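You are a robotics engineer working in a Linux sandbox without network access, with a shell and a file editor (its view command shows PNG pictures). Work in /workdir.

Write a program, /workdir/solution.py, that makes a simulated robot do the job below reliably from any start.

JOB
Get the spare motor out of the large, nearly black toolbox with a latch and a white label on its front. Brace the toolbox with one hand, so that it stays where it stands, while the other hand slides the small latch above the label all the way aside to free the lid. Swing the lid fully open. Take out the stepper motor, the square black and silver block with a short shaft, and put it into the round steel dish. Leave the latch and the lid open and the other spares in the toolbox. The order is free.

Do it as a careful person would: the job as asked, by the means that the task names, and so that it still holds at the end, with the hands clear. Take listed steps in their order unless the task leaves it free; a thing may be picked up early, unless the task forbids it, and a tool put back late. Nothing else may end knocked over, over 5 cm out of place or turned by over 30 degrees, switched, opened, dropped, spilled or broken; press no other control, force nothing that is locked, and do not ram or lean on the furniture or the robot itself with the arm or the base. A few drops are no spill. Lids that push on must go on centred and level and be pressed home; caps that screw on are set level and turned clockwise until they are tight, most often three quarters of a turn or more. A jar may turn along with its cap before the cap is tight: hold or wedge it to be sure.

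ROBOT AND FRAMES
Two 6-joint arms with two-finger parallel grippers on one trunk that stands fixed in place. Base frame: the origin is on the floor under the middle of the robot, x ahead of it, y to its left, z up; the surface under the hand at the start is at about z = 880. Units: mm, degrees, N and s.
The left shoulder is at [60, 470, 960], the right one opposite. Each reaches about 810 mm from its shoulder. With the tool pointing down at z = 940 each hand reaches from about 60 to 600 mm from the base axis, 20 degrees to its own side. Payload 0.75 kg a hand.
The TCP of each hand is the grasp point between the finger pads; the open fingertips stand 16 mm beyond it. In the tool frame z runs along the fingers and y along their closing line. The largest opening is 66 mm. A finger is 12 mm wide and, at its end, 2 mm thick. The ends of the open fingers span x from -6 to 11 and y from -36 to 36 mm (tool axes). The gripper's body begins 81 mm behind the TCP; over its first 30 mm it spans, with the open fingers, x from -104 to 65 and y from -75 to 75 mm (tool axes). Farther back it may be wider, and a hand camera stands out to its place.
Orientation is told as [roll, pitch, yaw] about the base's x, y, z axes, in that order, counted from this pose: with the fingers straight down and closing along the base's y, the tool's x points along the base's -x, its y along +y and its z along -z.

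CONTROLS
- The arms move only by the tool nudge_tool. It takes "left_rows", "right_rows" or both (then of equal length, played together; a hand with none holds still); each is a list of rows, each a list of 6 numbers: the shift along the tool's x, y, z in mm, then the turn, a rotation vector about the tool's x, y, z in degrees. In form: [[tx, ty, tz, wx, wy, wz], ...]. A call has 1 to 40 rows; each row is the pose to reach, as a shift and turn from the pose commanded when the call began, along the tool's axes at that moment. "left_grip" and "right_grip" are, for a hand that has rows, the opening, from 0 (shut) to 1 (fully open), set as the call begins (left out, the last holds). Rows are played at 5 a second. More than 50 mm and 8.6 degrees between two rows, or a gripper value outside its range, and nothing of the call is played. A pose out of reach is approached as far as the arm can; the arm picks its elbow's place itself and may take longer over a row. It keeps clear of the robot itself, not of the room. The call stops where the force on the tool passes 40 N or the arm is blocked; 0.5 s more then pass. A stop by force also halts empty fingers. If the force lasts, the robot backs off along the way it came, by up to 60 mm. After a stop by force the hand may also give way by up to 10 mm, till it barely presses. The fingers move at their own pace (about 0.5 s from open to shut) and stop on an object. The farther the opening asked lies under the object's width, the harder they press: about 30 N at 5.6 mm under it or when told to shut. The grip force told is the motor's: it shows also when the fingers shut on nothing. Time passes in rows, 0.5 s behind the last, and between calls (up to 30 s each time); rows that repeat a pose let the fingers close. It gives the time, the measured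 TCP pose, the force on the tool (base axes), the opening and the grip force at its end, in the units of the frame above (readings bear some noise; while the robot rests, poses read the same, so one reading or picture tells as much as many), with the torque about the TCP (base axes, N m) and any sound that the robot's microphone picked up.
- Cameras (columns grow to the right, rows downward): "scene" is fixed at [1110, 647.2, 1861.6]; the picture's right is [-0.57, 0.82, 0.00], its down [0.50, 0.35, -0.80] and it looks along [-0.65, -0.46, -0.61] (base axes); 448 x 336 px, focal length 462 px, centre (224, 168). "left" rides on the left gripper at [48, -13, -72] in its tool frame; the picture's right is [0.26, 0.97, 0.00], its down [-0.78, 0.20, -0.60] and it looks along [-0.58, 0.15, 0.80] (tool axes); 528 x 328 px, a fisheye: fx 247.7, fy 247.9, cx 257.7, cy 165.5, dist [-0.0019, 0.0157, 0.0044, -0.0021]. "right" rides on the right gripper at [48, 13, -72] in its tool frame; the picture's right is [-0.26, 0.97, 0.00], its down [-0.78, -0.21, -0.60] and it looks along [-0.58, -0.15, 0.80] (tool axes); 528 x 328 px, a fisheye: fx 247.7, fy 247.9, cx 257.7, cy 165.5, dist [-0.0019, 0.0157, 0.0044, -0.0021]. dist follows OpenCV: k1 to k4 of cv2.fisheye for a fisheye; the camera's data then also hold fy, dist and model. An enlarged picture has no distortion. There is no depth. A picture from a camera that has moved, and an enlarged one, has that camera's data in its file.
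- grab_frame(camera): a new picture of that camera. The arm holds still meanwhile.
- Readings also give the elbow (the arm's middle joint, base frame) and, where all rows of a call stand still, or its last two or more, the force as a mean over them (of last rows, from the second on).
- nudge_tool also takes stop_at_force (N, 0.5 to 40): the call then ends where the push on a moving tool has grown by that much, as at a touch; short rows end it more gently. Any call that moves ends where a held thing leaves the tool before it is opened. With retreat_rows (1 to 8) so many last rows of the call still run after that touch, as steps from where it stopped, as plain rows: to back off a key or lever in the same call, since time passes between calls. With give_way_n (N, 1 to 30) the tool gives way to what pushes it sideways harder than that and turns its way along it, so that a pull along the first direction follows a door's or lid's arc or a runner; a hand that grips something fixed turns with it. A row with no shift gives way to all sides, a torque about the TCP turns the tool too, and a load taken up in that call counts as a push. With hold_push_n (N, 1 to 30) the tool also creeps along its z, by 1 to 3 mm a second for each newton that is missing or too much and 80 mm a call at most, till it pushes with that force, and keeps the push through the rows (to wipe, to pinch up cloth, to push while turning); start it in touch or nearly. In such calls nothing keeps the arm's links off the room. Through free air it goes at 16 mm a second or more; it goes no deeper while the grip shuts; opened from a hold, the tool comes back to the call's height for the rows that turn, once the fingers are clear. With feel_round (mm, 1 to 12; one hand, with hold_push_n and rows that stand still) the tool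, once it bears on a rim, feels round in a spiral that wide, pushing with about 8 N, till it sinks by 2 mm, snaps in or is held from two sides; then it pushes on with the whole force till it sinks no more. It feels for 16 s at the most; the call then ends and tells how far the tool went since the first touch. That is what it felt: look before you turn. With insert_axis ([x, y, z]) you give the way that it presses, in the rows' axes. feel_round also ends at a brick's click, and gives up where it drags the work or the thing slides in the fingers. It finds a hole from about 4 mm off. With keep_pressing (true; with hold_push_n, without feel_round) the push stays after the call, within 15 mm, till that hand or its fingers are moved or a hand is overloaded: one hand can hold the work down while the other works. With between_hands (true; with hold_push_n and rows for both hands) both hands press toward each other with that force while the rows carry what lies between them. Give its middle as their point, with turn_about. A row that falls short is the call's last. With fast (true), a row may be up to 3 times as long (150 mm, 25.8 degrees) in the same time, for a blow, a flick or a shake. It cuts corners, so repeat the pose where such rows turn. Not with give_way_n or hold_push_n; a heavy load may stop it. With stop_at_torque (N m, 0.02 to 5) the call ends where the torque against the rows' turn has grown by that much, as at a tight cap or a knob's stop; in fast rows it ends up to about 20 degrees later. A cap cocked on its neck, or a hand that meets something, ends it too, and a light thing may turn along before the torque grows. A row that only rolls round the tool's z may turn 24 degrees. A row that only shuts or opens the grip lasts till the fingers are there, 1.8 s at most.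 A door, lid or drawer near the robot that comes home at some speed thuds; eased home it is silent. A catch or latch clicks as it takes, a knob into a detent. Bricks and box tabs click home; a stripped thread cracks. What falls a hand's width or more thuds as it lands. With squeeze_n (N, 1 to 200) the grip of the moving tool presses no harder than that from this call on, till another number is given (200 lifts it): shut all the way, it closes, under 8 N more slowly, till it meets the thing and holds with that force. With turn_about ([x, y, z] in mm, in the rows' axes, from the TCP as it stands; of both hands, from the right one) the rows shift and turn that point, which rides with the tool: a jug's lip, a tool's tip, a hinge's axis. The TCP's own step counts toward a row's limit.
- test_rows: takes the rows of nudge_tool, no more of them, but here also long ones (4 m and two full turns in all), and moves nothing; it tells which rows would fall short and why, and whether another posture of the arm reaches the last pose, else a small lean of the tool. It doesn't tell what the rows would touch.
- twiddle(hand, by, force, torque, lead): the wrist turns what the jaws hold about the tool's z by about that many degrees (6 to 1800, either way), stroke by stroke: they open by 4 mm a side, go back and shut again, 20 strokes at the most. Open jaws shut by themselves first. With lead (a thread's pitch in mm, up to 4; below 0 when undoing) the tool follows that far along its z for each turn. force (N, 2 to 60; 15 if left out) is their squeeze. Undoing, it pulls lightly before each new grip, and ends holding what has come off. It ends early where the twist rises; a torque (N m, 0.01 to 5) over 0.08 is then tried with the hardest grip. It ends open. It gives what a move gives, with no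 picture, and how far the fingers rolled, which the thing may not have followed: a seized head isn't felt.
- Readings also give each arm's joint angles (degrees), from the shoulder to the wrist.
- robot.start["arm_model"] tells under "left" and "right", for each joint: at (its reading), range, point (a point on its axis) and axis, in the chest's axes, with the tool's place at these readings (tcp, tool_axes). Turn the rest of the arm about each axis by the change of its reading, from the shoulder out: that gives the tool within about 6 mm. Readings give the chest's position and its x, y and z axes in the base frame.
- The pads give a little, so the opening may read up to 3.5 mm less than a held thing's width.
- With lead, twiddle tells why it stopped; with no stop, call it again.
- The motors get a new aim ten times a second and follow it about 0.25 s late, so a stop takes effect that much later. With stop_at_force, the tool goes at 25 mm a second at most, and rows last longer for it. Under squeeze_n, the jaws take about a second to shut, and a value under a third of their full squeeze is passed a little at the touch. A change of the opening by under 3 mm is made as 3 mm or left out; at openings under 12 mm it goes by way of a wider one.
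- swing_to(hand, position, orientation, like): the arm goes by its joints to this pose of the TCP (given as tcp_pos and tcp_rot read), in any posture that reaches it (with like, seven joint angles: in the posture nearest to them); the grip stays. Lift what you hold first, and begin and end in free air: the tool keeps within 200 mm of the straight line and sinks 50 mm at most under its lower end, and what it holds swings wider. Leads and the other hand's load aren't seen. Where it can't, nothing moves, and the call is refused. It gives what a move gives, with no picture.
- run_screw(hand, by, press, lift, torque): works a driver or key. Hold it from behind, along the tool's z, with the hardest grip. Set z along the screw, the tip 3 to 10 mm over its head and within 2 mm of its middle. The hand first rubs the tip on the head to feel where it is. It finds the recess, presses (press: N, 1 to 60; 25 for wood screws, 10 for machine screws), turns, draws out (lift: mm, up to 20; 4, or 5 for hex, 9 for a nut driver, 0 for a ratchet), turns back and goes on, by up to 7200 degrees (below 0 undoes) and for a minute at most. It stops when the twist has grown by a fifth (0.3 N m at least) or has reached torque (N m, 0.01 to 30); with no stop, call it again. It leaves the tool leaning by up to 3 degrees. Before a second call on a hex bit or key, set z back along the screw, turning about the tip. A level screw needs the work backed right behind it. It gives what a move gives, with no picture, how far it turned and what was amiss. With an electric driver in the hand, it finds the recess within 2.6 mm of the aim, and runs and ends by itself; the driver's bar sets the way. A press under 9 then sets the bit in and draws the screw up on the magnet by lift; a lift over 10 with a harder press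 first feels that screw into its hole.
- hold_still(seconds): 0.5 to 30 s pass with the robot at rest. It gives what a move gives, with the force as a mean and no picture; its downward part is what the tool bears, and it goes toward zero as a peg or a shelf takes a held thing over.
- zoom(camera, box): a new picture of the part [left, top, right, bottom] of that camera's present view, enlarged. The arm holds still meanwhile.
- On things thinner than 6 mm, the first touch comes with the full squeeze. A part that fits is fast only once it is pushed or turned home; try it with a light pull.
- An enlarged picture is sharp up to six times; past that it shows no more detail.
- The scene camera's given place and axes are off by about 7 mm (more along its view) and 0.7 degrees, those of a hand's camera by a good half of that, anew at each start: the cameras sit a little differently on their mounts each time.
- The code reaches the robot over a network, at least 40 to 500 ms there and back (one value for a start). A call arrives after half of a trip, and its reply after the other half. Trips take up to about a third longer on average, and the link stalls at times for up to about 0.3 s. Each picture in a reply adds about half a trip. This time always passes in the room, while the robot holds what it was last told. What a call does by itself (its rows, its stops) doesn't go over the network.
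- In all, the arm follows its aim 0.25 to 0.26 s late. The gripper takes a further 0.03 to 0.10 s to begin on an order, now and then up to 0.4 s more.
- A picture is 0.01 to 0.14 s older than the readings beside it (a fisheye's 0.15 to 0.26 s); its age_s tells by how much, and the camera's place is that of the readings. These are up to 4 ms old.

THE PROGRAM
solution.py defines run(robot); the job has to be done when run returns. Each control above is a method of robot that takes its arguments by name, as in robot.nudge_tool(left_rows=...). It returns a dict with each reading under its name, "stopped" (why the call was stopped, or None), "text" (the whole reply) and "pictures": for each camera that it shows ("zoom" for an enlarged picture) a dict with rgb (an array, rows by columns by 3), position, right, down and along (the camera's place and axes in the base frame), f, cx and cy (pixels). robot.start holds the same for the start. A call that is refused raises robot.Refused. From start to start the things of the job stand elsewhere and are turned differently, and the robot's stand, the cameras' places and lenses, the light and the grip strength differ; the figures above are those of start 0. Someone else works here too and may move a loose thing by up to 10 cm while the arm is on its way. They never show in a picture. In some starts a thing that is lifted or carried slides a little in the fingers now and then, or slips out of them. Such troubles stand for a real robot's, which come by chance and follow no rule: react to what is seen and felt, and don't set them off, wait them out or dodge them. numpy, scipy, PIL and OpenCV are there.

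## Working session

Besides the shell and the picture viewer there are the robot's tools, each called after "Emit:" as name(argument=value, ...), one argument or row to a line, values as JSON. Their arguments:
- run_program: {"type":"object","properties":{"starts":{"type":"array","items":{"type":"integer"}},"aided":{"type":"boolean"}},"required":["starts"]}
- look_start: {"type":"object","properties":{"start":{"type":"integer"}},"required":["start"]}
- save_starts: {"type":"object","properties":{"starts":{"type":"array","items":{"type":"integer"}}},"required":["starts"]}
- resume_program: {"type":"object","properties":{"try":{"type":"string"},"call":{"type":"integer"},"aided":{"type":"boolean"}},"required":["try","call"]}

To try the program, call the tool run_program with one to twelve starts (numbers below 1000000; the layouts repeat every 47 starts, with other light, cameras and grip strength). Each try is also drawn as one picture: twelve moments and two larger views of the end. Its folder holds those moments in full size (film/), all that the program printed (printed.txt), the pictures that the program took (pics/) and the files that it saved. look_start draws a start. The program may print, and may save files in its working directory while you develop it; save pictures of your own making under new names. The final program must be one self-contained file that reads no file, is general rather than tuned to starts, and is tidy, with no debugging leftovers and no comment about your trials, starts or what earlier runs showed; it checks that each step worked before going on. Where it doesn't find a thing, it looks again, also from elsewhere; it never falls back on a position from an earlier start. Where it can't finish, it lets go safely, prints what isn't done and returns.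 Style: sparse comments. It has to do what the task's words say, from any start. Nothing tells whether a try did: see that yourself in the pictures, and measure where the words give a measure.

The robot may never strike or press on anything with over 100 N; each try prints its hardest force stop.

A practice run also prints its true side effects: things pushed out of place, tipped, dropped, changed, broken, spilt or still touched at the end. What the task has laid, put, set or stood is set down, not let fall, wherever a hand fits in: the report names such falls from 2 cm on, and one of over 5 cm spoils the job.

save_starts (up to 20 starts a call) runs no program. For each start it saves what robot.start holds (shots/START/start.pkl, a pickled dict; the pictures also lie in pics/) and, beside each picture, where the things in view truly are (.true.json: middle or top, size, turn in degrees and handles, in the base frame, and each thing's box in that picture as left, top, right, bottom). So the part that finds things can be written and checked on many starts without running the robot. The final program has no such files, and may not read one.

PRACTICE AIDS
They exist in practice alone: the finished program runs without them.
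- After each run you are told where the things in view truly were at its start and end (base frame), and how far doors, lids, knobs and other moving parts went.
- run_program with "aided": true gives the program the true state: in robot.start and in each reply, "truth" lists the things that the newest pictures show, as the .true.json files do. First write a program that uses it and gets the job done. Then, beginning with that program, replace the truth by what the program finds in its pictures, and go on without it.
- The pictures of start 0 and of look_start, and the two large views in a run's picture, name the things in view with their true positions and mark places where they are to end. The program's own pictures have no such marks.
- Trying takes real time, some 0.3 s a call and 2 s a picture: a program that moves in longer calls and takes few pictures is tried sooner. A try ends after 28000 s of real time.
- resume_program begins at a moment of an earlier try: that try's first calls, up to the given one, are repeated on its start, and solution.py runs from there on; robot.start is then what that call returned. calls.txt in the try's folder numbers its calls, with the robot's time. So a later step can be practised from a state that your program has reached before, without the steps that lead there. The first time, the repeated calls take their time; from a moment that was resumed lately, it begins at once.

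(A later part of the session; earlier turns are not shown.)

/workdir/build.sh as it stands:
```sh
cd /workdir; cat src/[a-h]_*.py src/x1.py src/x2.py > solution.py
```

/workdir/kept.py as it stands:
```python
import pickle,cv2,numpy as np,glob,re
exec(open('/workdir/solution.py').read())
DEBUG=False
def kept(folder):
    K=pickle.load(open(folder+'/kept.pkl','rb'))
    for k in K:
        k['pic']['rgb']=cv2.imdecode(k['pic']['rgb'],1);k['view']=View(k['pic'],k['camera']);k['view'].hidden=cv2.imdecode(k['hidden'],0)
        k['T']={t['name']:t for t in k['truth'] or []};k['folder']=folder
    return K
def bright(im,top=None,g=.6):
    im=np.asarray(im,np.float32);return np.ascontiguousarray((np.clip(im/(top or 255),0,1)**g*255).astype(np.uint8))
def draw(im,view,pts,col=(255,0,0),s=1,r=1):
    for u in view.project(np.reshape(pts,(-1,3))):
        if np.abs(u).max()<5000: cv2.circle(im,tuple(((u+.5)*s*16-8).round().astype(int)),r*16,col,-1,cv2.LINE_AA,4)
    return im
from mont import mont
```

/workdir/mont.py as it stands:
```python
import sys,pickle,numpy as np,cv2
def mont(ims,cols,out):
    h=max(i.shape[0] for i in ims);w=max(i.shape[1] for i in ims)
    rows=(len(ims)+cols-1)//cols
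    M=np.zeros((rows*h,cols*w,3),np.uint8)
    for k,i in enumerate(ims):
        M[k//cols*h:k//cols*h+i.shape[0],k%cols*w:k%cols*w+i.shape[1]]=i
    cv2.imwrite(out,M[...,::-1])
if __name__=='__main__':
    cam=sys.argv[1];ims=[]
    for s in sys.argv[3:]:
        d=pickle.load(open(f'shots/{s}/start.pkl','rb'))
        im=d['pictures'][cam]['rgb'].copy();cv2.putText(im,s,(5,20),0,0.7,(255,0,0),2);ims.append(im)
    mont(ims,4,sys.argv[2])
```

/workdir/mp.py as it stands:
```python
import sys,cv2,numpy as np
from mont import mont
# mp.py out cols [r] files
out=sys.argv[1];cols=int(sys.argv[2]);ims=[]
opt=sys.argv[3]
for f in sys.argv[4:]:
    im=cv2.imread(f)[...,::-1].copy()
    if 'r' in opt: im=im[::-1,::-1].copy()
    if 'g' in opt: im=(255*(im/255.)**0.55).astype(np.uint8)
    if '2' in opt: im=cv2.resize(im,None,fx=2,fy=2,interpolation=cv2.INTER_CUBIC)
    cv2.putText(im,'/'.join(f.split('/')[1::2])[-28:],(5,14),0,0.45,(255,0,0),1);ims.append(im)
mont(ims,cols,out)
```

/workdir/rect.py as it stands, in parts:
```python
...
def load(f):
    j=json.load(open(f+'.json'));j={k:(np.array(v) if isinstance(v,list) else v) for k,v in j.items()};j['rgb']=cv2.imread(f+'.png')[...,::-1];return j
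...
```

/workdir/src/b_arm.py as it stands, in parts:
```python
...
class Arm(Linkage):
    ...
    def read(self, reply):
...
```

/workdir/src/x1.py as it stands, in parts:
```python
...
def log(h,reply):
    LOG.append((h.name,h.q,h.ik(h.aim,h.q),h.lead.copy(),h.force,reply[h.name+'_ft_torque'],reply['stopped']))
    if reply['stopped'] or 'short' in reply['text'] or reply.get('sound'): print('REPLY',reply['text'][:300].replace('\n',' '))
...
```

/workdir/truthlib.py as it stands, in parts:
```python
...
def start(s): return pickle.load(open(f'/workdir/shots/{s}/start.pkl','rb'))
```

```bash
cd /workdir; cat > lg.sh <<'E'
# lg.sh run start from to
sed -n "${3:-1},${4:-200}p" runs/$1_start$2/out.txt | grep -v '^  *File\|^ *[~^]*$' | sed 's/  */ /g; s/\[ /[/g; s/ \]/]/g; s/np.float64//g; s/array//g' | cut -c1-110
E
sh lg.sh 015 42 1 62; sh lg.sh 015 38 13 50
```

```text
calib right [-0.6 -2.3 8.2] [1. 1.]
calib left [3. 4.1 -2.2] [0.39 1.]
calib left [2.9 4.1 -2.1] [0.97 1.]
== survey
 sight right 0.55 0 (([433., -19., 888.]), 21)
 sight left 0.99 0 (([423., -22., 872.]), 26)
 label -0.8 1
 dish right 0.69 [517. 205. 870.]
 dish left 0.85 [490. 193. 868.]
SURVEY box err [-2. 18.] 0 dish [13. 17.] lid 0 -0.0
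plan to the latch 0.1
plan to brace the toolbox 0.3
== latch
latch left (71, 37, 0) brace (-151, 55, 0) [25 -20 105]
 anchor left [2.4 20.2 -1.7] [-2. -0.3 1.4] 20 2
 outline 0.6
 anchor right [-7.2 19. -10.1] [-0. 1.8 -2.1] 23 3
 anchor left [-2.2 0.4 2.6] [0.3 -0. 0.8] 21 3
 touch 8 [0.3 -0.5 7.5]
 touch 4 [0.4 -0.4 3.8]
 touch 0 [0.7 0.2 0.2]
 touch -4 [0.2 1.1 -1.6]
 touch -8 [0.6 1.3 -1.8]
 bear 6.3 [-2.2 -0.8 10.8] [-0. 0. -0.]
 bear 11.200000000000001 [1.2 1.4 19.4] [-0. -0.1 -0.1]
 bear 14.0 [3.5 2.2 21.9] [0. 0. -0.1]
 anchor left [1.2 -2.4 1.3] [0.3 -0.4 -0.2] 18 3
 offset 0.0
== latched
 settle [-1.5 -0.4 -1.]
 latch start [-16.3 -68.3 79.5] 0.1
 latch [-13.2 -68.4 77.9] 0.1 [13. -10. -2.2] brace 0.0 0.0
 latch [-11. -68. 78.7] 0.3 [10.3 -8. -5.5] brace 0.0 0.0
 latch [-10.7 -68.4 79.8] 1.3 [15.5 -10.6 -3.] brace 0.0 0.0
 latch [-10.6 -69. 79.9] 2.5 [-9.1 9.6 -0.5] brace 0.3 1.5
 latch [-10.3 -68. 80.] 3.5 [-5.5 8.9 1.6] brace 0.3 1.5
 latch [-10. -67.7 80.4] 4.5 [-8. 12.1 1.4] brace 0.4 2.7
 latch [-9.6 -67.4 80.1] 5.4 [4.6 1.9 3.2] brace 0.4 2.7
 latch [-8.4 -68.6 79.7] 6.1 [21.9 -14. -4.4] brace 0.4 2.7
 latch [-8.1 -68.9 79.7] 7.2 [22.6 -10.5 -1.4] brace 1.3 4.3
 latch [-7.7 -69.1 79.6] 8.3 [-3.7 12.7 -1.1] brace 1.4 5.5
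 latch [-7.5 -68.6 79.8] 9.5 [-4.8 14.2 -0.3] brace 1.4 5.5
 latch [-6.3 -68.3 79.7] 10.1 [13.2 0.3 7.9] brace 1.4 6.7
 latch [-4.8 -69.3 79.6] 10.7 [17.8 -3.6 -5.3] brace 1.4 6.7
 latch [-2.6 -69.4 79.8] 11.0 [24.4 -7.1 -3.2] brace 1.4 6.7
 latch [-1.2 -69.5 79.6] 11.7 [20.8 -4.4 -2.8] brace 2.5 7.7
 latch [3.2 -69.7 79.7] 11.1 [24.9 -6.7 0.3] brace 2.5 7.7
 latch [6.7 -70.2 79.5] 11.1 [24.4 -7.4 -4.2] brace 2.5 7.7
 latch [9.4 -70.7 79.8] 11.3 [23.5 -5.9 -2.2] brace 2.5 7.7
 latch [12. -70.3 80.] 11.5 [1.3 15.7 2.9] brace 2.5 7.7
 latch [14.9 -68.9 80.] 11.4 [5.2 12.7 3.2] brace 2.5 7.7
 latch [25.2 -69.9 79.9] 7.9 [19.3 -8. -3.1] brace 1.5 6.4
 anchor left [38.7 7.3 -1.1] [0.2 0.4 -16.] 48 14
Traceback (most recent call last):
latch right (36, 31, 0) brace (-72, 45, 0) [0 0 105]
 anchor right [-1.6 3.4 3.1] [1.3 0.5 2.6] 5 3
 outline 0.82
 anchor left [-2.5 -1.5 1.6] [-1.7 2.8 2.5] 3 4
 anchor right [-0.1 -3.4 -4.1] [-0.7 0.9 0.1] 2 3
 touch 8 [0.7 0. 8.2]
 touch 4 [0.5 -0.2 6.3]
 touch 0 [1.1 -1.3 5.8]
 bear 6.3 [-7.5 6.5 8.8] [-0.5 0.1 -0.1]
 bear 11.200000000000001 [14.3 -13.7 25.2] [-0.3 0.4 -0.3]
 bear 14.0 [-1.3 0.1 21.6] [-0.9 0.1 -0.]
 anchor right [1.9 2.8 0.5] [-0.2 -0.5 0.] 3 3
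 offset 0.25
== latched
 settle [1. -0.8 -0.4]
 latch start [-15.8 -68.5 78.8] -0.2
 latch [-13.3 -68. 79.9] 0.6 [-21.6 -11.1 0.] brace 0.0 0.0
 latch [-10.5 -68.5 80.9] 0.6 [-19.8 -12.3 0.2] brace 0.0 0.0
 latch [-8.6 -67.6 79.5] 0.8 [-20.9 -12.3 -0.5] brace 0.0 0.0
 latch [-6.2 -67.5 80.4] 0.9 [-24.4 -12.5 -0.6] brace 0.0 0.0
 latch [-4.6 -67.4 80.7] 2.9 [-28.3 -14.9 -1.4] brace -2.3 1.7
 latch [-3. -67.4 80.9] 4.6 [-26.6 -16.5 1.] brace -4.5 2.8
 latch [1.7 -67.8 81.1] 3.1 [-21.9 -11.7 2.5] brace -4.5 2.8
 latch [4.7 -67.9 81.1] 3.3 [-29.4 -15.8 -0.7] brace -4.5 2.8
 latch [7.7 -67.7 81.5] 3.9 [-30.8 -15.5 -1.] brace -4.5 2.8
 latch [11.7 -68.2 81.7] 3.0 [-28.8 -15.4 0.5] brace -4.5 2.8
 latch [15. -67.8 82.] 3.0 [-29.5 -17. -1.1] brace -5.2 1.8
 latch [17.8 -67.8 82.1] 3.4 [-32.3 -16.1 -0.5] brace -5.2 1.8
 anchor right [-20.1 -13.1 -0.5] [0.1 0.1 -5.1] 22 3
 offset -1.0
== latched
 settle [2.3 -1.5 -0.4]
 settle [2.1 -1.4 -0.3]
 settle [1.5 -1.6 -0.2]
 settle [1.2 -1.9 -0.2]
 latch start [-16.8 -69.9 80.7] -0.2
 latch [-13.6 -69.4 80.2] 0.1 [-24.8 -17.1 0.3] brace -0.1 0.0
 latch [-10. -67.7 81.] 0.1 [-24.3 -15.7 -0.4] brace -0.1 0.0
```

```bash
cd /workdir; ls runs/015_start38/film | tr '\n' ' '; python3 - <<'E'
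import pickle,numpy as np
np.set_printoptions(suppress=True,precision=2,linewidth=150)
L=pickle.load(open('runs/015_start38/log.pkl','rb'))
for i,l in enumerate(L):
    if l[0]=='left' and i>5: print(i,l[1],l[2]-l[1],l[3].round(1),l[4])
E
for s in 15 21 46; do echo $s $(grep '  latch \[' runs/015_start$s/out.txt | sed 's/.*latch \[ *\([-0-9.]*\).*\] \([0-9.]*\) \[.*brace \(.*\) \(.*\)/\1:\2:\3/'); done
f=runs/015_start38/film; python3 mp.py v/a.png 2 g $f/05* $f/07*
```

```text
00_0s.png 01_12s.png 02_18s.png 03_29s.png 04_34s.png 05_46s.png 06_51s.png 07_61s.png 08_67s.png 09_77s.png 10_83s.png 11_89s.png 6 [41.87 34.15 58.33 -0.15 41.14 -4.2 ] [-0.1  -0.04 -0.39  0.3  -0.6   0.12] [ 0.2  1.  -1.   1.  -1.  -1. ] [-19.7  16.9  -5.5]
7 [41.85 34.36 60.71 -0.45 38.66 -3.7 ] [-0.   -0.01  0.24  0.16 -0.12  0.27] [ 1.  1.  1. -1. -1.  1.] [-0.2  0.6  5.2]
8 [41.9  34.63 60.75 -0.66 38.65 -3.46] [-0.01 -0.15  0.59  0.31 -0.43  0.04] [ 1.  1.  1. -1. -1.  1.] [0.9 0.2 5.4]
9 [42.   34.61 61.22 -1.06 38.08 -3.26] [-0.1  -0.49  0.72  0.92 -0.55 -0.43] [ 1.   0.6  1.   1.  -1.  -1. ] [ 6.7 -4.6  7.5]
10 [41.98 34.6  61.61 -0.78 37.11 -3.37] [-0.23  0.09  0.91  0.63 -0.27 -0.3 ] [-0.3  1.   1.   1.  -1.  -1. ] [ 7.4 -8.7  9. ]
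11 [41.99 34.51 61.79 -0.71 37.04 -3.29] [-0.18  1.31  0.84  0.33  0.67 -0.09] [-0.3  1.   1.   1.  -1.  -1. ] [-7.5  6.5  8.8]
12 [41.94 34.52 61.72 -0.5  37.3  -3.51] [-0.12  2.17  1.61  0.22  1.03  0.22] [-0.3  1.   1.   1.  -1.  -1. ] [ 14.3 -13.7  25.2]
13 [41.93 34.48 61.69 -0.2  37.6  -3.56] [-0.16  2.78  1.88  0.13  1.37  0.06] [-0.3  1.   1.   1.  -1.  -1. ] [-1.3  0.1 21.6]
24 [42.1  34.43 61.57 -0.21 38.1  -3.11] [-0.04  2.78  1.98  0.86  1.25 -0.41] [-0.3  1.   1.   1.  -1.  -1. ] [ 1.4 -1.1 22.9]
26 [42.24 34.32 61.67 -0.04 38.34 -2.88] [-0.07  2.88  1.9   0.95  1.05 -0.62] [-1.  1.  1.  1. -1. -1.] [ 8.1 -6.6 24.2]
32 [42.29 34.32 61.67  0.07 38.32 -3.42] [-0.29  2.89  1.89  0.38  1.03 -0.1 ] [-1.  1.  1. -1. -1. -1.] [ 11.1 -10.5  28.2]
36 [41.95 34.25 61.87 -0.52 38.03 -3.47] [-0.27  2.96  1.66  0.51  1.24 -0.1 ] [-1.  1.  1. -1. -1. -1.] [10.5 -8.8 27.7]
52 [41.89 34.33 61.51  0.13 38.77 -3.34] [-0.02  2.88  1.18  0.35  0.55 -0.2 ] [-1.  1. -1.  1. -1. -1.] [-9.2  8.7 17.4]
59 [42.02 34.4  61.51  0.31 38.52 -3.38] [ 0.13  2.81  2.05  0.28  0.85 -0.13] [-0.4  1.   1.  -1.  -1.  -1. ] [-0.3  1.8 20.4]
64 [42.06 34.31 61.68 -0.21 38.39 -3.44] [-0.17  2.89  1.87  0.51  0.93 -0.1 ] [-1.  1.  1. -1. -1. -1.] [ 9.6 -9.1 27.1]
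66 [41.78 34.24 61.8  -0.05 38.33 -3.75] [-0.1   2.97  1.73  0.06  0.94  0.19] [-1.   1.   1.  -0.9 -1.  -1. ] [ 3.3 -2.9 24.2]
69 [41.66 32.92 60.81  0.5  37.65 -4.19] [-0.12  1.3   1.33 -0.36  0.39  0.42] [-1.   1.   1.  -0.9 -1.  -1. ] [-1.   0.9 -9. ]
70 [41.67 24.16 63.16  0.25 39.8  -4.27] [ 0.22  2.17  0.58 -0.56  2.04  0.8 ] [ 1. -1.  1. -1.  1.  1.] [ 20.2 -17.    6. ]
15 -12.9:0.2:0.0 -9.5:0.1:0.0 -8.2:1.0:0.0 -7.9:2.3:0.6 -6.7:3.6:0.6 -5.3:4.7:0.8 -2.9:5.2:0.8 -0.3:5.6:0.8 4.6:5.0:0.8 9.8:4.3:0.8 14.:3.8:0.8 18.2:3.4:0.8 18.7:4.9:0.8 19.:6.5:1.3
21 -13.2:0.1:0.0 -11.:0.1:0.0 -10.6:1.2:0.0 -9.4:2.0:1.6 -7.7:2.7:3.0 -6.7:3.4:3.3 -6.5:5.2:3.2 -5.7:6.6:3.2 -3.:6.8:3.2 -0.4:7.1:3.2 1.7:7.3:3.2 4.4:7.3:3.2 6.7:7.6:3.2 9.8:7.8:3.2 13.2:7.6:3.2 15.6:7.5:3.2 18.1:7.8:3.2 20.2:8.5:3.2 21.1:9.7:3.5 23.6:10.1:3.5 26.7:10.2:3.5
46 -13.6:0.1:0.0 -11.2:0.1:0.0 -11.:1.1:0.0 -10.8:1.9:-0.6 -9.9:2.5:-0.6 -9.7:3.6:-0.6 -9.7:4.7:-1.0 -9.4:5.8:-1.0 -8.2:6.6:-1.6 -5.1:6.3:-1.6 0.9:4.8:-1.7 3.7:4.8:-1.7 4.2:5.9:-1.7 5.8:6.4:-1.7 6.9:7.1:-1.9 11.1:6.4:-1.9 14.:6.3:-1.9 14.:7.6:-1.9 13.9:8.9:-1.7
```

View /workdir/v/a.png

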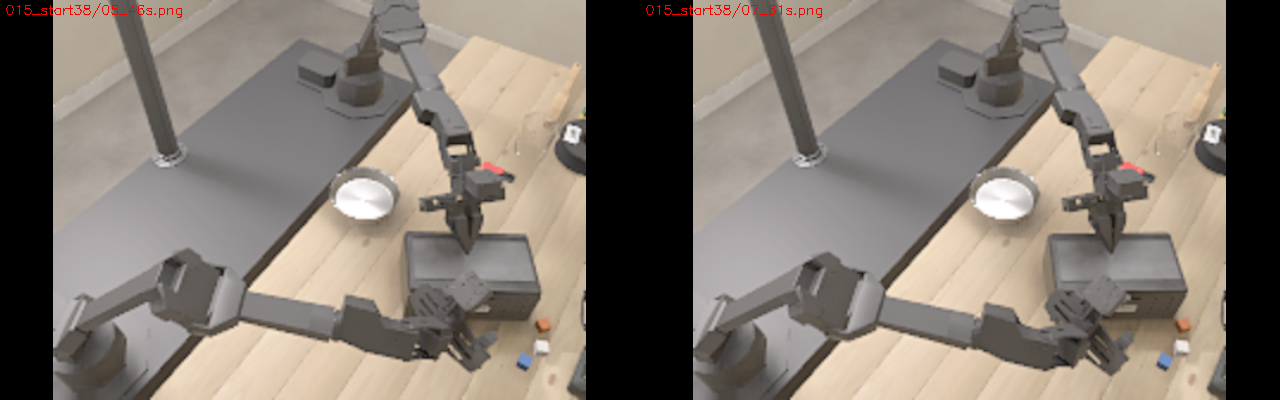

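```bash
cd /workdir; cut -c1-150 runs/015_start38/calls.txt | sed -n 20,32p; python3 - <<'E'
exec(open('kept.py').read())
for k in kept('runs/015_start38')[7:]:
    c=k['T'].get('spares case');print(k['stage'],k['hand'],c and (c['centre'],c['yaw'],c['tilt']))
E
```

```text
20 26.9 s nudge_tool
21 27.8 s nudge_tool
22 28.8 s nudge_tool
23 29.9 s nudge_tool
24 30.9 s nudge_tool
25 31.9 s nudge_tool
26 32.0 s zoom
27 33.3 s nudge_tool
28 34.5 s nudge_tool
29 35.3 s nudge_tool
30 36.1 s nudge_tool
31 36.9 s nudge_tool
32 37.8 s nudge_tool
survey left ([561.0, 20.0, 924.0], 30.0, 0)
latch right ([561.0, 20.0, 924.0], 30.0, 0)
latch left ([561.0, 20.0, 924.0], 30.0, 0)
latch right ([561.0, 20.0, 924.0], 30.0, 0)
latch right ([561.0, 20.0, 924.0], 30.0, 0)
latched right ([575.0, 27.0, 924.0], 35.0, 0)
```

```bash
cd /workdir; cat > solution.py <<'E'
import numpy as np
def run(robot):
    def box():
        c=[t for t in robot.grab_frame(camera='scene')['truth'] if t['name']=='spares case'][0];return c['centre'][:2],c['yaw']
    p0=np.array(robot.start['left_tcp_pos'])
    def step(row):
        r=robot.nudge_tool(left_rows=[row]*2);print(row[:3],(r['left_tcp_pos']-p0).round(1),r['left_ft_force'],np.round(r['left_ft_torque'],1),box(),r['stopped'] or '')
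    for k in range(4): step([0,6,0,0,0,0])
    for k in range(3): step([0,-12,0,0,0,0])
    for k in range(2): step([3,0,3,0,0,0])
E
```

```text
(no output)
```

Emit:
resume_program(
  try="015_start38",
  call=25,
  aided=true,
)

```text
start 38: the program ran to its end; ended at 43 s after 18 calls; force stops 1, the hardest at 40 N; side effects: spares lid is still touched; picture: runs/016_start38/film.png
truly, at the start (base frame, mm): spares case middle [561.0, 20.0, 924.0], turned 30.0 degrees; spares case latch middle [597.0, -41.0, 965.0], slid to 0.0 (shut 0.0, open 26.0); spares case lid middle [560.0, 22.0, 977.0], turned to -0.0 degrees (shut 0.0, open 96.0); steel parts dish middle [298.0, 104.0, 901.0], turned -8.0 degrees; glass wash jar middle [540.0, 470.0, 925.0], turned -90.0 degrees; frame corner middle [506.0, 300.0, 889.0], turned -90.0 degrees; wire brush middle [540.0, 690.0, 900.0], turned -87.0 degrees; empty spool middle [655.0, 535.0, 903.0], turned -82.0 degrees
truly, at the end (base frame, mm): spares case middle [561.0, 20.0, 924.0], turned 30.0 degrees; spares case latch middle [597.0, -41.0, 965.0], slid to 0.0 (shut 0.0, open 26.0); spares case lid middle [560.0, 22.0, 977.0], turned to -0.0 degrees (shut 0.0, open 96.0); steel parts dish middle [298.0, 104.0, 901.0], turned -8.0 degrees; blue test cube middle [722.0, -52.0, 890.0], turned -90.0 degrees; white test cube middle [738.0, -10.0, 890.0], turned -65.0 degrees; orange test cube middle [725.0, 35.0, 890.0], turned -40.0 degrees; power bank middle [782.0, -202.0, 904.0], turned -90.0 degrees; braided cable middle [784.0, -217.0, 931.0]; filament dryer cord middle [809.0, 141.0, 891.0]; battery charger middle [864.0, -10.0, 901.0], turned -90.0 degrees; frame corner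 middle [506.0, 300.0, 889.0], turned -90.0 degrees; filament dryer plug middle [862.0, 170.0, 925.0], turned 0.0 degrees; tablet middle [909.0, -208.0, 885.0], turned -91.0 degrees; filament dryer dial middle [754.0, 330.0, 923.0], turned to 0.0 degrees (shut 0.0, open 180.0); battery charger cord middle [961.0, 55.0, 897.0]
truly, parts that move: spares case latch slides from 0 (shut) to 26 (open) mm: 0 at the start, 0 to 0 on the way, 0 at the end; spares case lid turns from 0 (shut) to 96 (open) degrees: -0 at the start, -0 to -0 on the way, -0 at the end; filament dryer dial turns from 0 (shut) to 180 (open) degrees: 0 at the start, 0 to 0 on the way, 0 at the end; printer menu dial turns from 0 (shut) to 240 (open) degrees: 0 at the start, 0 to 0 on the way, 0 at the end; left belt tension knob turns from 0 (shut) to 180 (open) degrees: 180 at the start, 180 to 180 on the way, 180 at the end; printer door turns from 0 (shut) to 100 (open) degrees: 57.1 at the start, 57.1 to 57.1 on the way, 57.1 at the end; side camera turns from -40 (shut) to 40 (open) degrees: -0 at the start, -0 to -0 on the way, -0 at the end
[0, 6, 0] [3.4 4.  0.3] [1.8, -2.7, 22.0] [-0.5 -0.5  0. ] ([561.0, 20.0], 30.0) 
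[0, 6, 0] [8.  9.2 0.1] [-3.5, 2.0, 20.1] [-0.6 -0.5  0. ] ([561.0, 20.0], 30.0) 
[0, 6, 0] [11.4 14.2  0. ] [-11.7, 9.4, 17.0] [-0.5 -0.4  0.1] ([561.0, 20.0], 30.0) 
[0, 6, 0] [14.5 18.5 -0.2] [-15.8, 11.7, 16.7] [-0.5 -0.4  0. ] ([561.0, 20.0], 30.0) 
[0, -12, 0] [ 9.3 12.5  0.1] [5.6, -3.3, 25.1] [0.  0.4 0. ] ([561.0, 20.0], 30.0) 
[0, -12, 0] [1.5 3.1 0.2] [5.7, -4.2, 25.0] [-0.   0.4 -0. ] ([561.0, 20.0], 30.0) 
[0, -12, 0] [-6.8 -6.5  0.3] [10.5, -6.8, 27.9] [0.1 0.5 0. ] ([561.0, 20.0], 30.0) 
[3, 0, 3] [-6.3 -7.   0.3] [14.0, -12.6, 30.8] [ 0.1  0.4 -0. ] ([561.0, 20.0], 30.0) 
[3, 0, 3] [-6.3 -8.3  0.6] [-0.8, 0.4, -1.4] [-0.3 -0.2  0. ] ([561.0, 20.0], 30.0) stopped in row 2 (left hand): the force on the tool passed its limit at 40 N (the readings are from after the stop); the commanded pose is now the measured one
```

```bash
cd /workdir; cat > solution.py <<'E'
import numpy as np
def run(robot):
    p=robot.grab_frame(camera='scene')['pictures']['scene']
    d=np.array(robot.start['left_tcp_pos'])+[-30,30,20]-p['position'];u=p['cx']+p['f']*(d@p['right'])/(d@p['along']);v=p['cy']+p['f']*(d@p['down'])/(d@p['along'])
    robot.zoom(camera='scene',box=[float(u-45),float(v-45),float(u+45),float(v+45)])
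    robot.grab_frame(camera='right');robot.grab_frame(camera='left')
    raise SystemExit
E
sed -i 's/    raise SystemExit//' solution.py
```

```text
(no output)
```

Emit:
resume_program(
  try="015_start38",
  call=25,
)

```text
start 38: the program ran to its end; ended at 33 s after 4 calls; force stops 0; side effects: spares lid is still touched; picture: runs/017_start38/film.png
truly, at the start (base frame, mm): spares case middle [561.0, 20.0, 924.0], turned 30.0 degrees; spares case latch middle [597.0, -41.0, 965.0], slid to 0.0 (shut 0.0, open 26.0); spares case lid middle [560.0, 22.0, 977.0], turned to -0.0 degrees (shut 0.0, open 96.0); steel parts dish middle [298.0, 104.0, 901.0], turned -8.0 degrees; glass wash jar middle [540.0, 470.0, 925.0], turned -90.0 degrees; frame corner middle [506.0, 300.0, 889.0], turned -90.0 degrees; wire brush middle [540.0, 690.0, 900.0], turned -87.0 degrees; empty spool middle [655.0, 535.0, 903.0], turned -82.0 degrees
truly, at the end (base frame, mm): spares case middle [561.0, 20.0, 924.0], turned 30.0 degrees; spares case latch middle [597.0, -41.0, 965.0], slid to 0.0 (shut 0.0, open 26.0); spares case lid middle [560.0, 22.0, 977.0], turned to -0.0 degrees (shut 0.0, open 96.0); steel parts dish middle [298.0, 104.0, 901.0], turned -8.0 degrees; blue test cube middle [722.0, -52.0, 890.0], turned -90.0 degrees; white test cube middle [738.0, -10.0, 890.0], turned -65.0 degrees; orange test cube middle [725.0, 35.0, 890.0], turned -40.0 degrees; power bank middle [782.0, -202.0, 904.0], turned -90.0 degrees; braided cable middle [784.0, -217.0, 931.0]; filament dryer cord middle [809.0, 141.0, 891.0]; battery charger middle [864.0, -10.0, 901.0], turned -90.0 degrees; frame corner middle [506.0, 300.0, 889.0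], turned -90.0 degrees; filament dryer plug middle [862.0, 170.0, 925.0], turned 0.0 degrees; tablet middle [909.0, -208.0, 885.0], turned -91.0 degrees; printer menu dial middle [827.0, -378.0, 907.0], turned to 0.0 degrees (shut 0.0, open 240.0); nozzle box lid middle [778.0, -426.0, 894.0], turned -103.0 degrees
truly, parts that move: spares case latch slides from 0 (shut) to 26 (open) mm: 0 at the start, 0 to 0 on the way, 0 at the end; spares case lid turns from 0 (shut) to 96 (open) degrees: -0 at the start, -0 to -0 on the way, -0 at the end; printer menu dial turns from 0 (shut) to 240 (open) degrees: 0 at the start, 0 to 0 on the way, 0 at the end
```

```bash
cd /workdir; f=runs/017_start38/pics; ls $f | grep png | tail -4 | tr '\n' ' '; python3 mp.py v/a.png 3 g $(ls $f/*.png | tail -3)
```

```text
033_scene.png 034_zoom.png 035_right.png 036_left.png 
```

View /workdir/v/a.png

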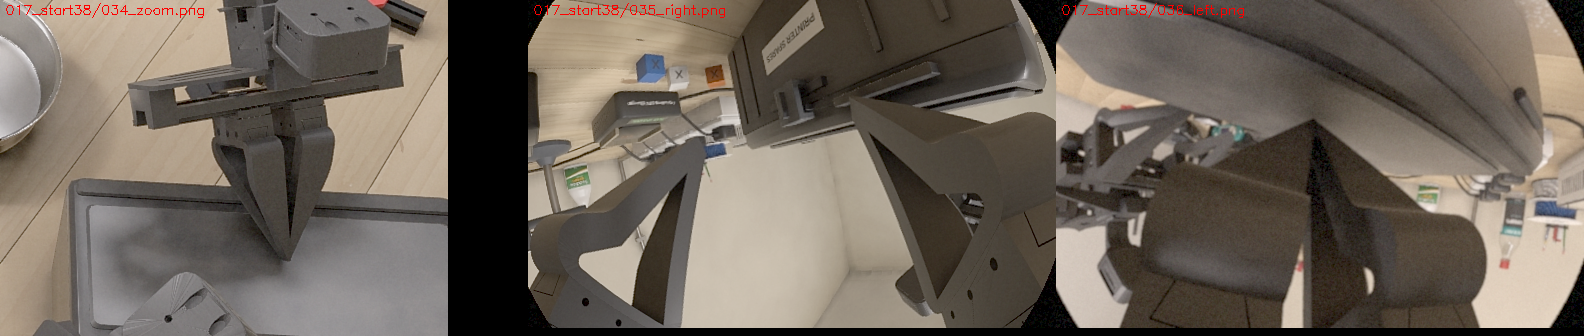

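```bash
cd /workdir && sh build.sh && wc -l src/*.py && cat src/a_geom.py src/b_arm.py
```

```text
  121 src/a_geom.py
  207 src/b_arm.py
  178 src/c_view.py
  153 src/d_hand.py
  164 src/e_things.py
  390 src/g_job.py
   18 src/x1.py
   30 src/x2.py
 1261 total
"""Open the toolbox and put its stepper motor into the steel dish. Units: mm, degrees, N."""
import functools
import itertools
import math

import cv2
import numpy as np
from scipy.optimize import least_squares
from scipy.spatial.transform import Rotation

TABLE = 880.0
X, Y, Z = np.eye(3)


class Failed(Exception):
    pass


class Stopped(Failed):
    pass


# ---------------------------------------------------------------- geometry

def unit(v):
    v = np.asarray(v, float)
    return v / np.linalg.norm(v, axis=-1, keepdims=True)


def turn(rotvec):
    return cv2.Rodrigues(np.radians(np.asarray(rotvec, float)))[0]


def rotvec(R):
    return Rotation.from_matrix(R).as_rotvec(degrees=True)


def pose(R=np.eye(3), p=(0, 0, 0)):
    T = np.eye(4)
    T[:3, :3], T[:3, 3] = R, p
    return T


def flat_pose(x, y, yaw, z=TABLE):
    return pose(turn(yaw * Z), (x, y, z))


def yaw_of(T):
    return math.degrees(math.atan2(T[1, 0], T[0, 0]))


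def wrap(angle, period=360):
    return (angle + period / 2) % period - period / 2


def inv(T):
    return pose(T[:3, :3].T, -T[:3, :3].T @ T[:3, 3])


def apply(T, points):
    return np.asarray(points, float) @ T[:3, :3].T + T[:3, 3]


def shifted(T, shift):
    return pose(T[:3, :3], T[:3, 3] + shift)


def blend(A, B, t):
    R = turn(t * rotvec(B[:3, :3] @ A[:3, :3].T)) @ A[:3, :3]
    return pose(R, (1 - t) * A[:3, 3] + t * B[:3, 3])


def gap(A, B):
    return np.linalg.norm(A[:3, 3] - B[:3, 3]), np.linalg.norm(rotvec(A[:3, :3].T @ B[:3, :3]))


def heading(azimuth):
    return np.array([math.cos(math.radians(azimuth)), math.sin(math.radians(azimuth)), 0.0])


def aimed(azimuth, dip, roll=0.0):
    """Tool axes for fingers that point along an azimuth, dipped below level; at roll 0 they close level."""
    return turn(azimuth * Z) @ turn((90 + dip) * Y) @ turn(roll * Z)


def placed(R, tool_point, at):
    return pose(R, np.asarray(at, float) - R @ tool_point)


def grid(*axes):
    return np.array(list(itertools.product(*axes)), float)


def corners(low, high):
    return grid(*zip(low, high))


def block(T, low, high):
    """An obstacle: a cuboid in the frame T."""
    low, high = np.asarray(low, float), np.asarray(high, float)
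    return inv(T @ pose(p=(low + high) / 2)), (high - low) / 2


def distances(points, blocks):
    least = np.full(len(points), np.inf)
    for frame, half in blocks:
        d = np.abs(apply(frame, points)) - half
        least = np.minimum(least, np.linalg.norm(np.maximum(d, 0), axis=1) + np.minimum(d.max(1), 0))
    return least



def blocked(eye, points, blocks, beyond=np.inf):
    """Whether the rays from the eye through these points meet a block; beyond=1 ends them at the points."""
    hit = np.zeros(len(points), bool)
    for frame, half in blocks:
        start = apply(frame, eye)
        way = apply(frame, points) - start + 1e-9
        ends = np.stack([(-half - start) / way, (half - start) / way])
        hit |= np.maximum(ends.min(0).max(1), 0) < np.minimum(ends.max(0).min(1), beyond)
    return hit

# ---------------------------------------------------------------- arms

UPPER_ARM, UPPER_BEND, FOREARM, HAND = math.hypot(60, 300), math.atan2(60, 300), 300.0, 200.0
JOINT_LOW = np.array([-175, -104, 2, -175, -105, -175.0])
JOINT_HIGH = np.array([175, 70, 178, 175, 126, 175.0])
FRICTION = np.array([0.16, 1.05, 0.46, 0.18, 0.27, 0.18])
STIFFNESS = np.array([3.6, 3.4, 4.2, 0.5, 1.1, 0.15])  # N m a degree
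WOBBLE = np.array([0.15, 0.3, 0.2, 0.3, 0.3, 0.4])
TOOL_DOWN = np.diag([-1.0, 1.0, -1.0])
OPEN = 66.0


def rot_z(a):
    c, s = math.cos(a), math.sin(a)
    return np.array([[c, -s, 0], [s, c, 0], [0, 0, 1]])


def rot_y(a):
    c, s = math.cos(a), math.sin(a)
    return np.array([[c, 0, s], [0, 1, 0], [-s, 0, c]])


def awkward(q):
    """Cost of a posture: near a joint's limit, a stretched elbow or a straight wrist."""
    if q is None:
        return math.inf
    room = np.minimum(q - JOINT_LOW, JOINT_HIGH - q).min()
    if room < 6 or q[2] < 26 or q[4] < 11:
        return math.inf
    return sum(max(0.0, over) ** 2 for over in ((20 - room) / 10, (58 - q[2]) / 14, (35 - q[4]) / 12, (abs(q[3]) - 110) / 40))


class Linkage:
    """Kinematics of one arm; side is 1 for the right arm and -1 for its mirror image."""

    def __init__(self, side):
        self.side = side
        self.shoulder = np.array([60.0, -470.0 * side, 960.0])

    def links(self, q):
        q = np.radians(q)
        waist = rot_z(self.side * q[0])
        elbow = self.shoulder + UPPER_ARM * (waist @ rot_y(q[1] + UPPER_BEND))[:, 2]
        fore = waist @ rot_y(q[1] + q[2])
        wrist = elbow + FOREARM * fore[:, 2]
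        R = fore @ rot_z(self.side * q[3]) @ rot_y(q[4]) @ rot_z(self.side * q[5])
        return elbow, wrist, pose(R, wrist + HAND * R[:, 2])

    def fk(self, q):
        return self.links(q)[2]

    def ik(self, T, near=None):
        """Joint angles for a tool pose, elbow up, or None where it is too far."""
        w = T[:3, 3] - HAND * T[:3, 2] - self.shoulder
        c = (w @ w - UPPER_ARM ** 2 - FOREARM ** 2) / (2 * UPPER_ARM * FOREARM)
        if abs(c) > 1:
            return None
        waist, bend = math.atan2(w[1], w[0]), math.acos(c)
        lean = math.atan2(math.hypot(w[0], w[1]), w[2]) - math.atan2(FOREARM * math.sin(bend), UPPER_ARM + FOREARM * c)
        M = (rot_z(waist) @ rot_y(lean + bend)).T @ T[:3, :3]
        pitch = math.acos(max(-1, min(1, M[2, 2])))
        both = [np.degrees([self.side * waist, lean - UPPER_BEND, bend + UPPER_BEND,
                            self.side * math.atan2(k * M[1, 2], k * M[0, 2]), k * pitch,
                            self.side * math.atan2(k * M[2, 1], -k * M[2, 0])]) for k in (1, -1)]
        return both[0] if near is None else min(both, key=lambda q: np.abs(wrap(q - near)[3:5]).sum())

    def bearing(self, point):
        return math.degrees(math.atan2(point[1] - self.shoulder[1], point[0] - self.shoulder[0]))

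    def sag(self, q):
        """How far each joint hangs from its command, friction aside."""
        elbow, wrist, T = self.links(q)
        out = heading(self.side * q[0])
        e, w, t = (out @ (p - self.shoulder) / 1000 for p in (elbow, wrist, T[:3, 3]))
        return np.array([0, 3.6 * e + 1.2 * (t - w) + 0.82, 0.3, 0, 0.7 * (t - w), 0])

    def give(self, q, point):
        """Degrees that each joint gives way for a newton at this point of the tool."""
        at = apply(self.fk(q), point)
        levers = np.array([apply(self.fk(q + d), point) - at for d in 0.01 * np.eye(6)]) / math.radians(0.01)
        return levers / 1000 / STIFFNESS[:, None]


class Arm(Linkage):
    """One arm, steered in true coordinates, with its sag and joint friction allowed for."""

    def __init__(self, robot, name):
        super().__init__(1 if name == "right" else -1)
        self.robot, self.name = robot, name
        self.bias, self.friction, self.lead = np.zeros(6), FRICTION.copy(), np.zeros(6)
        self.error_shift, self.error_turn = np.zeros(3), np.eye(3)
        self.read(robot.start)
        self.aim = self.reading
        self.opening = OPEN

    def read(self, reply):
        R = Rotation.from_euler("xyz", reply[self.name + "_tcp_rot"], degrees=True).as_matrix() @ TOOL_DOWN
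        self.reading = pose(R, reply[self.name + "_tcp_pos"])
        joints = np.delete(np.array(reply[self.name + "_joint angles"], float), 2)
        q = self.ik(self.reading, joints)
        self.q = joints if q is None or np.abs(q - joints).max() > 3 else q
        self.width = reply[self.name + "_width"]
        self.force = np.array(reply[self.name + "_ft_force"], float)

    @property
    def tool(self):
        return self.as_true(self.reading)

    def locate(self, tool):
        """Take the tool's true pose from a picture."""
        self.error_shift = tool[:3, 3] - self.reading[:3, 3]
        self.error_turn = tool[:3, :3] @ self.reading[:3, :3].T

    def as_true(self, T):
        return pose(self.error_turn @ T[:3, :3], T[:3, 3] + self.error_shift)

    def as_read(self, T):
        return pose(self.error_turn.T @ T[:3, :3], T[:3, 3] - self.error_shift)

    def posture(self, T):
        return self.ik(self.as_read(T))

    def effort(self, poses):
        return max(awkward(self.posture(T)) for T in poses)

    def felt(self, point, direction):
        """How hard this point of the tool pushes along a direction, from how far the joints are held back."""
        held = wrap(self.ik(self.aim, self.q) - self.q) + self.sag(self.q) - self.bias - self.lead * self.friction
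        give = self.give(self.q, point) @ direction / WOBBLE
        return give @ (held / WOBBLE) / (give @ give)

    def play(self, aims, **options):
        """Send commanded poses as rows."""
        for first in range(0, len(aims), 40):
            part = aims[first:first + 40]
            steps = [inv(self.aim) @ T for T in part]
            rows = [[float(v) for v in (*S[:3, 3], *rotvec(S[:3, :3]))] for S in steps]
            reply = self.robot.nudge_tool(**{self.name + "_rows": rows, self.name + "_grip": self.opening / OPEN}, **options)
            self.read(reply)
            self.aim = part[-1]
            if DEBUG: log(self, reply)
            if reply["stopped"]:
                self.aim = self.reading
                raise Stopped(reply["stopped"])

    def drive(self, path, load=None, **options):
        """Follow joint positions, one a row, leading each joint by its friction.
        In touch with something, a load is given; in free air, the miss at the end corrects the model."""
        aims, last, first = [], self.aim, self.q
        for before, q in zip([first, *path], path):
            self.lead = np.clip(self.lead + (q - before) / 0.06, -1, 1)
            aim = q - self.sag(q) + self.lead * self.friction + self.bias + (0 if load is None else load)
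            T = self.fk(np.clip(aim, np.maximum(JOINT_LOW, [-180, -180, 17, -180, -180, -180]) + 1, JOINT_HIGH - 1))
            far, angle = gap(last, T)
            n = int(max(far / 48, angle / 8.2)) + 1
            aims += [blend(last, T, (k + 1) / n) for k in range(n)]
            last = T
        self.play(aims, **options)
        if load is None:
            miss = np.clip(path[-1] - self.q, -1, 1)
            telling = (np.abs(self.lead) == 1) & ((miss * self.lead > 0) | ((self.q - first) * self.lead > 0.1))
            self.bias = np.clip(self.bias + 0.5 * miss * telling, -2, 2)
            self.friction = np.clip(self.friction + 0.2 * miss * telling * self.lead, 0.5 * FRICTION, 1.5 * FRICTION)

    def line(self, targets, pace):
        """Joint positions along straight lines through true poses; pace is mm a row."""
        path, last, q = [], self.reading, self.q
        for target in targets:
            target = self.as_read(target)
            far, angle = gap(last, target)
            n = int(max(far / pace, angle / min(6.0, pace / 2))) + 1
            for k in range(n):
                q = self.ik(blend(last, target, (k + 1) / n), q)
                if q is None or (q < JOINT_LOW).any() or (q > JOINT_HIGH).any():
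                    raise Failed(f"the {self.name} hand cannot reach")
                path.append(q)
            last = target
        return path

    def move(self, *targets, pace=15.0, load=None):
        self.drive(self.line(targets, pace), load)

    def settle(self, target, within=1.5, pace=15.0):
        """Move through free air, and correct until the reading is on the target."""
        for _ in range(4):
            self.move(target, pace=pace)
            if DEBUG: print('   settle', (self.tool - target)[:3, 3].round(1))
            if gap(self.tool, target)[0] < within:
                break

    def touch_down(self, target, spare):
        """Sink in short steps, from above the target to at most so far below it, until something bears the tool."""
        self.move(shifted(target, 24 * Z))
        self.move(shifted(target, 12 * Z), pace=6)
        heights = [self.tool[2, 3]]
        for rise in np.arange(8, -spare - 8, -4):
            self.move(shifted(target, rise * Z), pace=5, load=0)
            heights.append(self.tool[2, 3])
            if DEBUG: print('   touch', rise, (self.tool - target)[:3, 3].round(1))
            if len(heights) > 2 and heights[-3] - heights[-1] < 3 and heights[-1] - target[2, 3] - rise > 5:
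                return True
        return False

    def grip(self, opening, rows=3, **options):
        self.opening = opening
        self.play([self.aim] * rows, **options)
```

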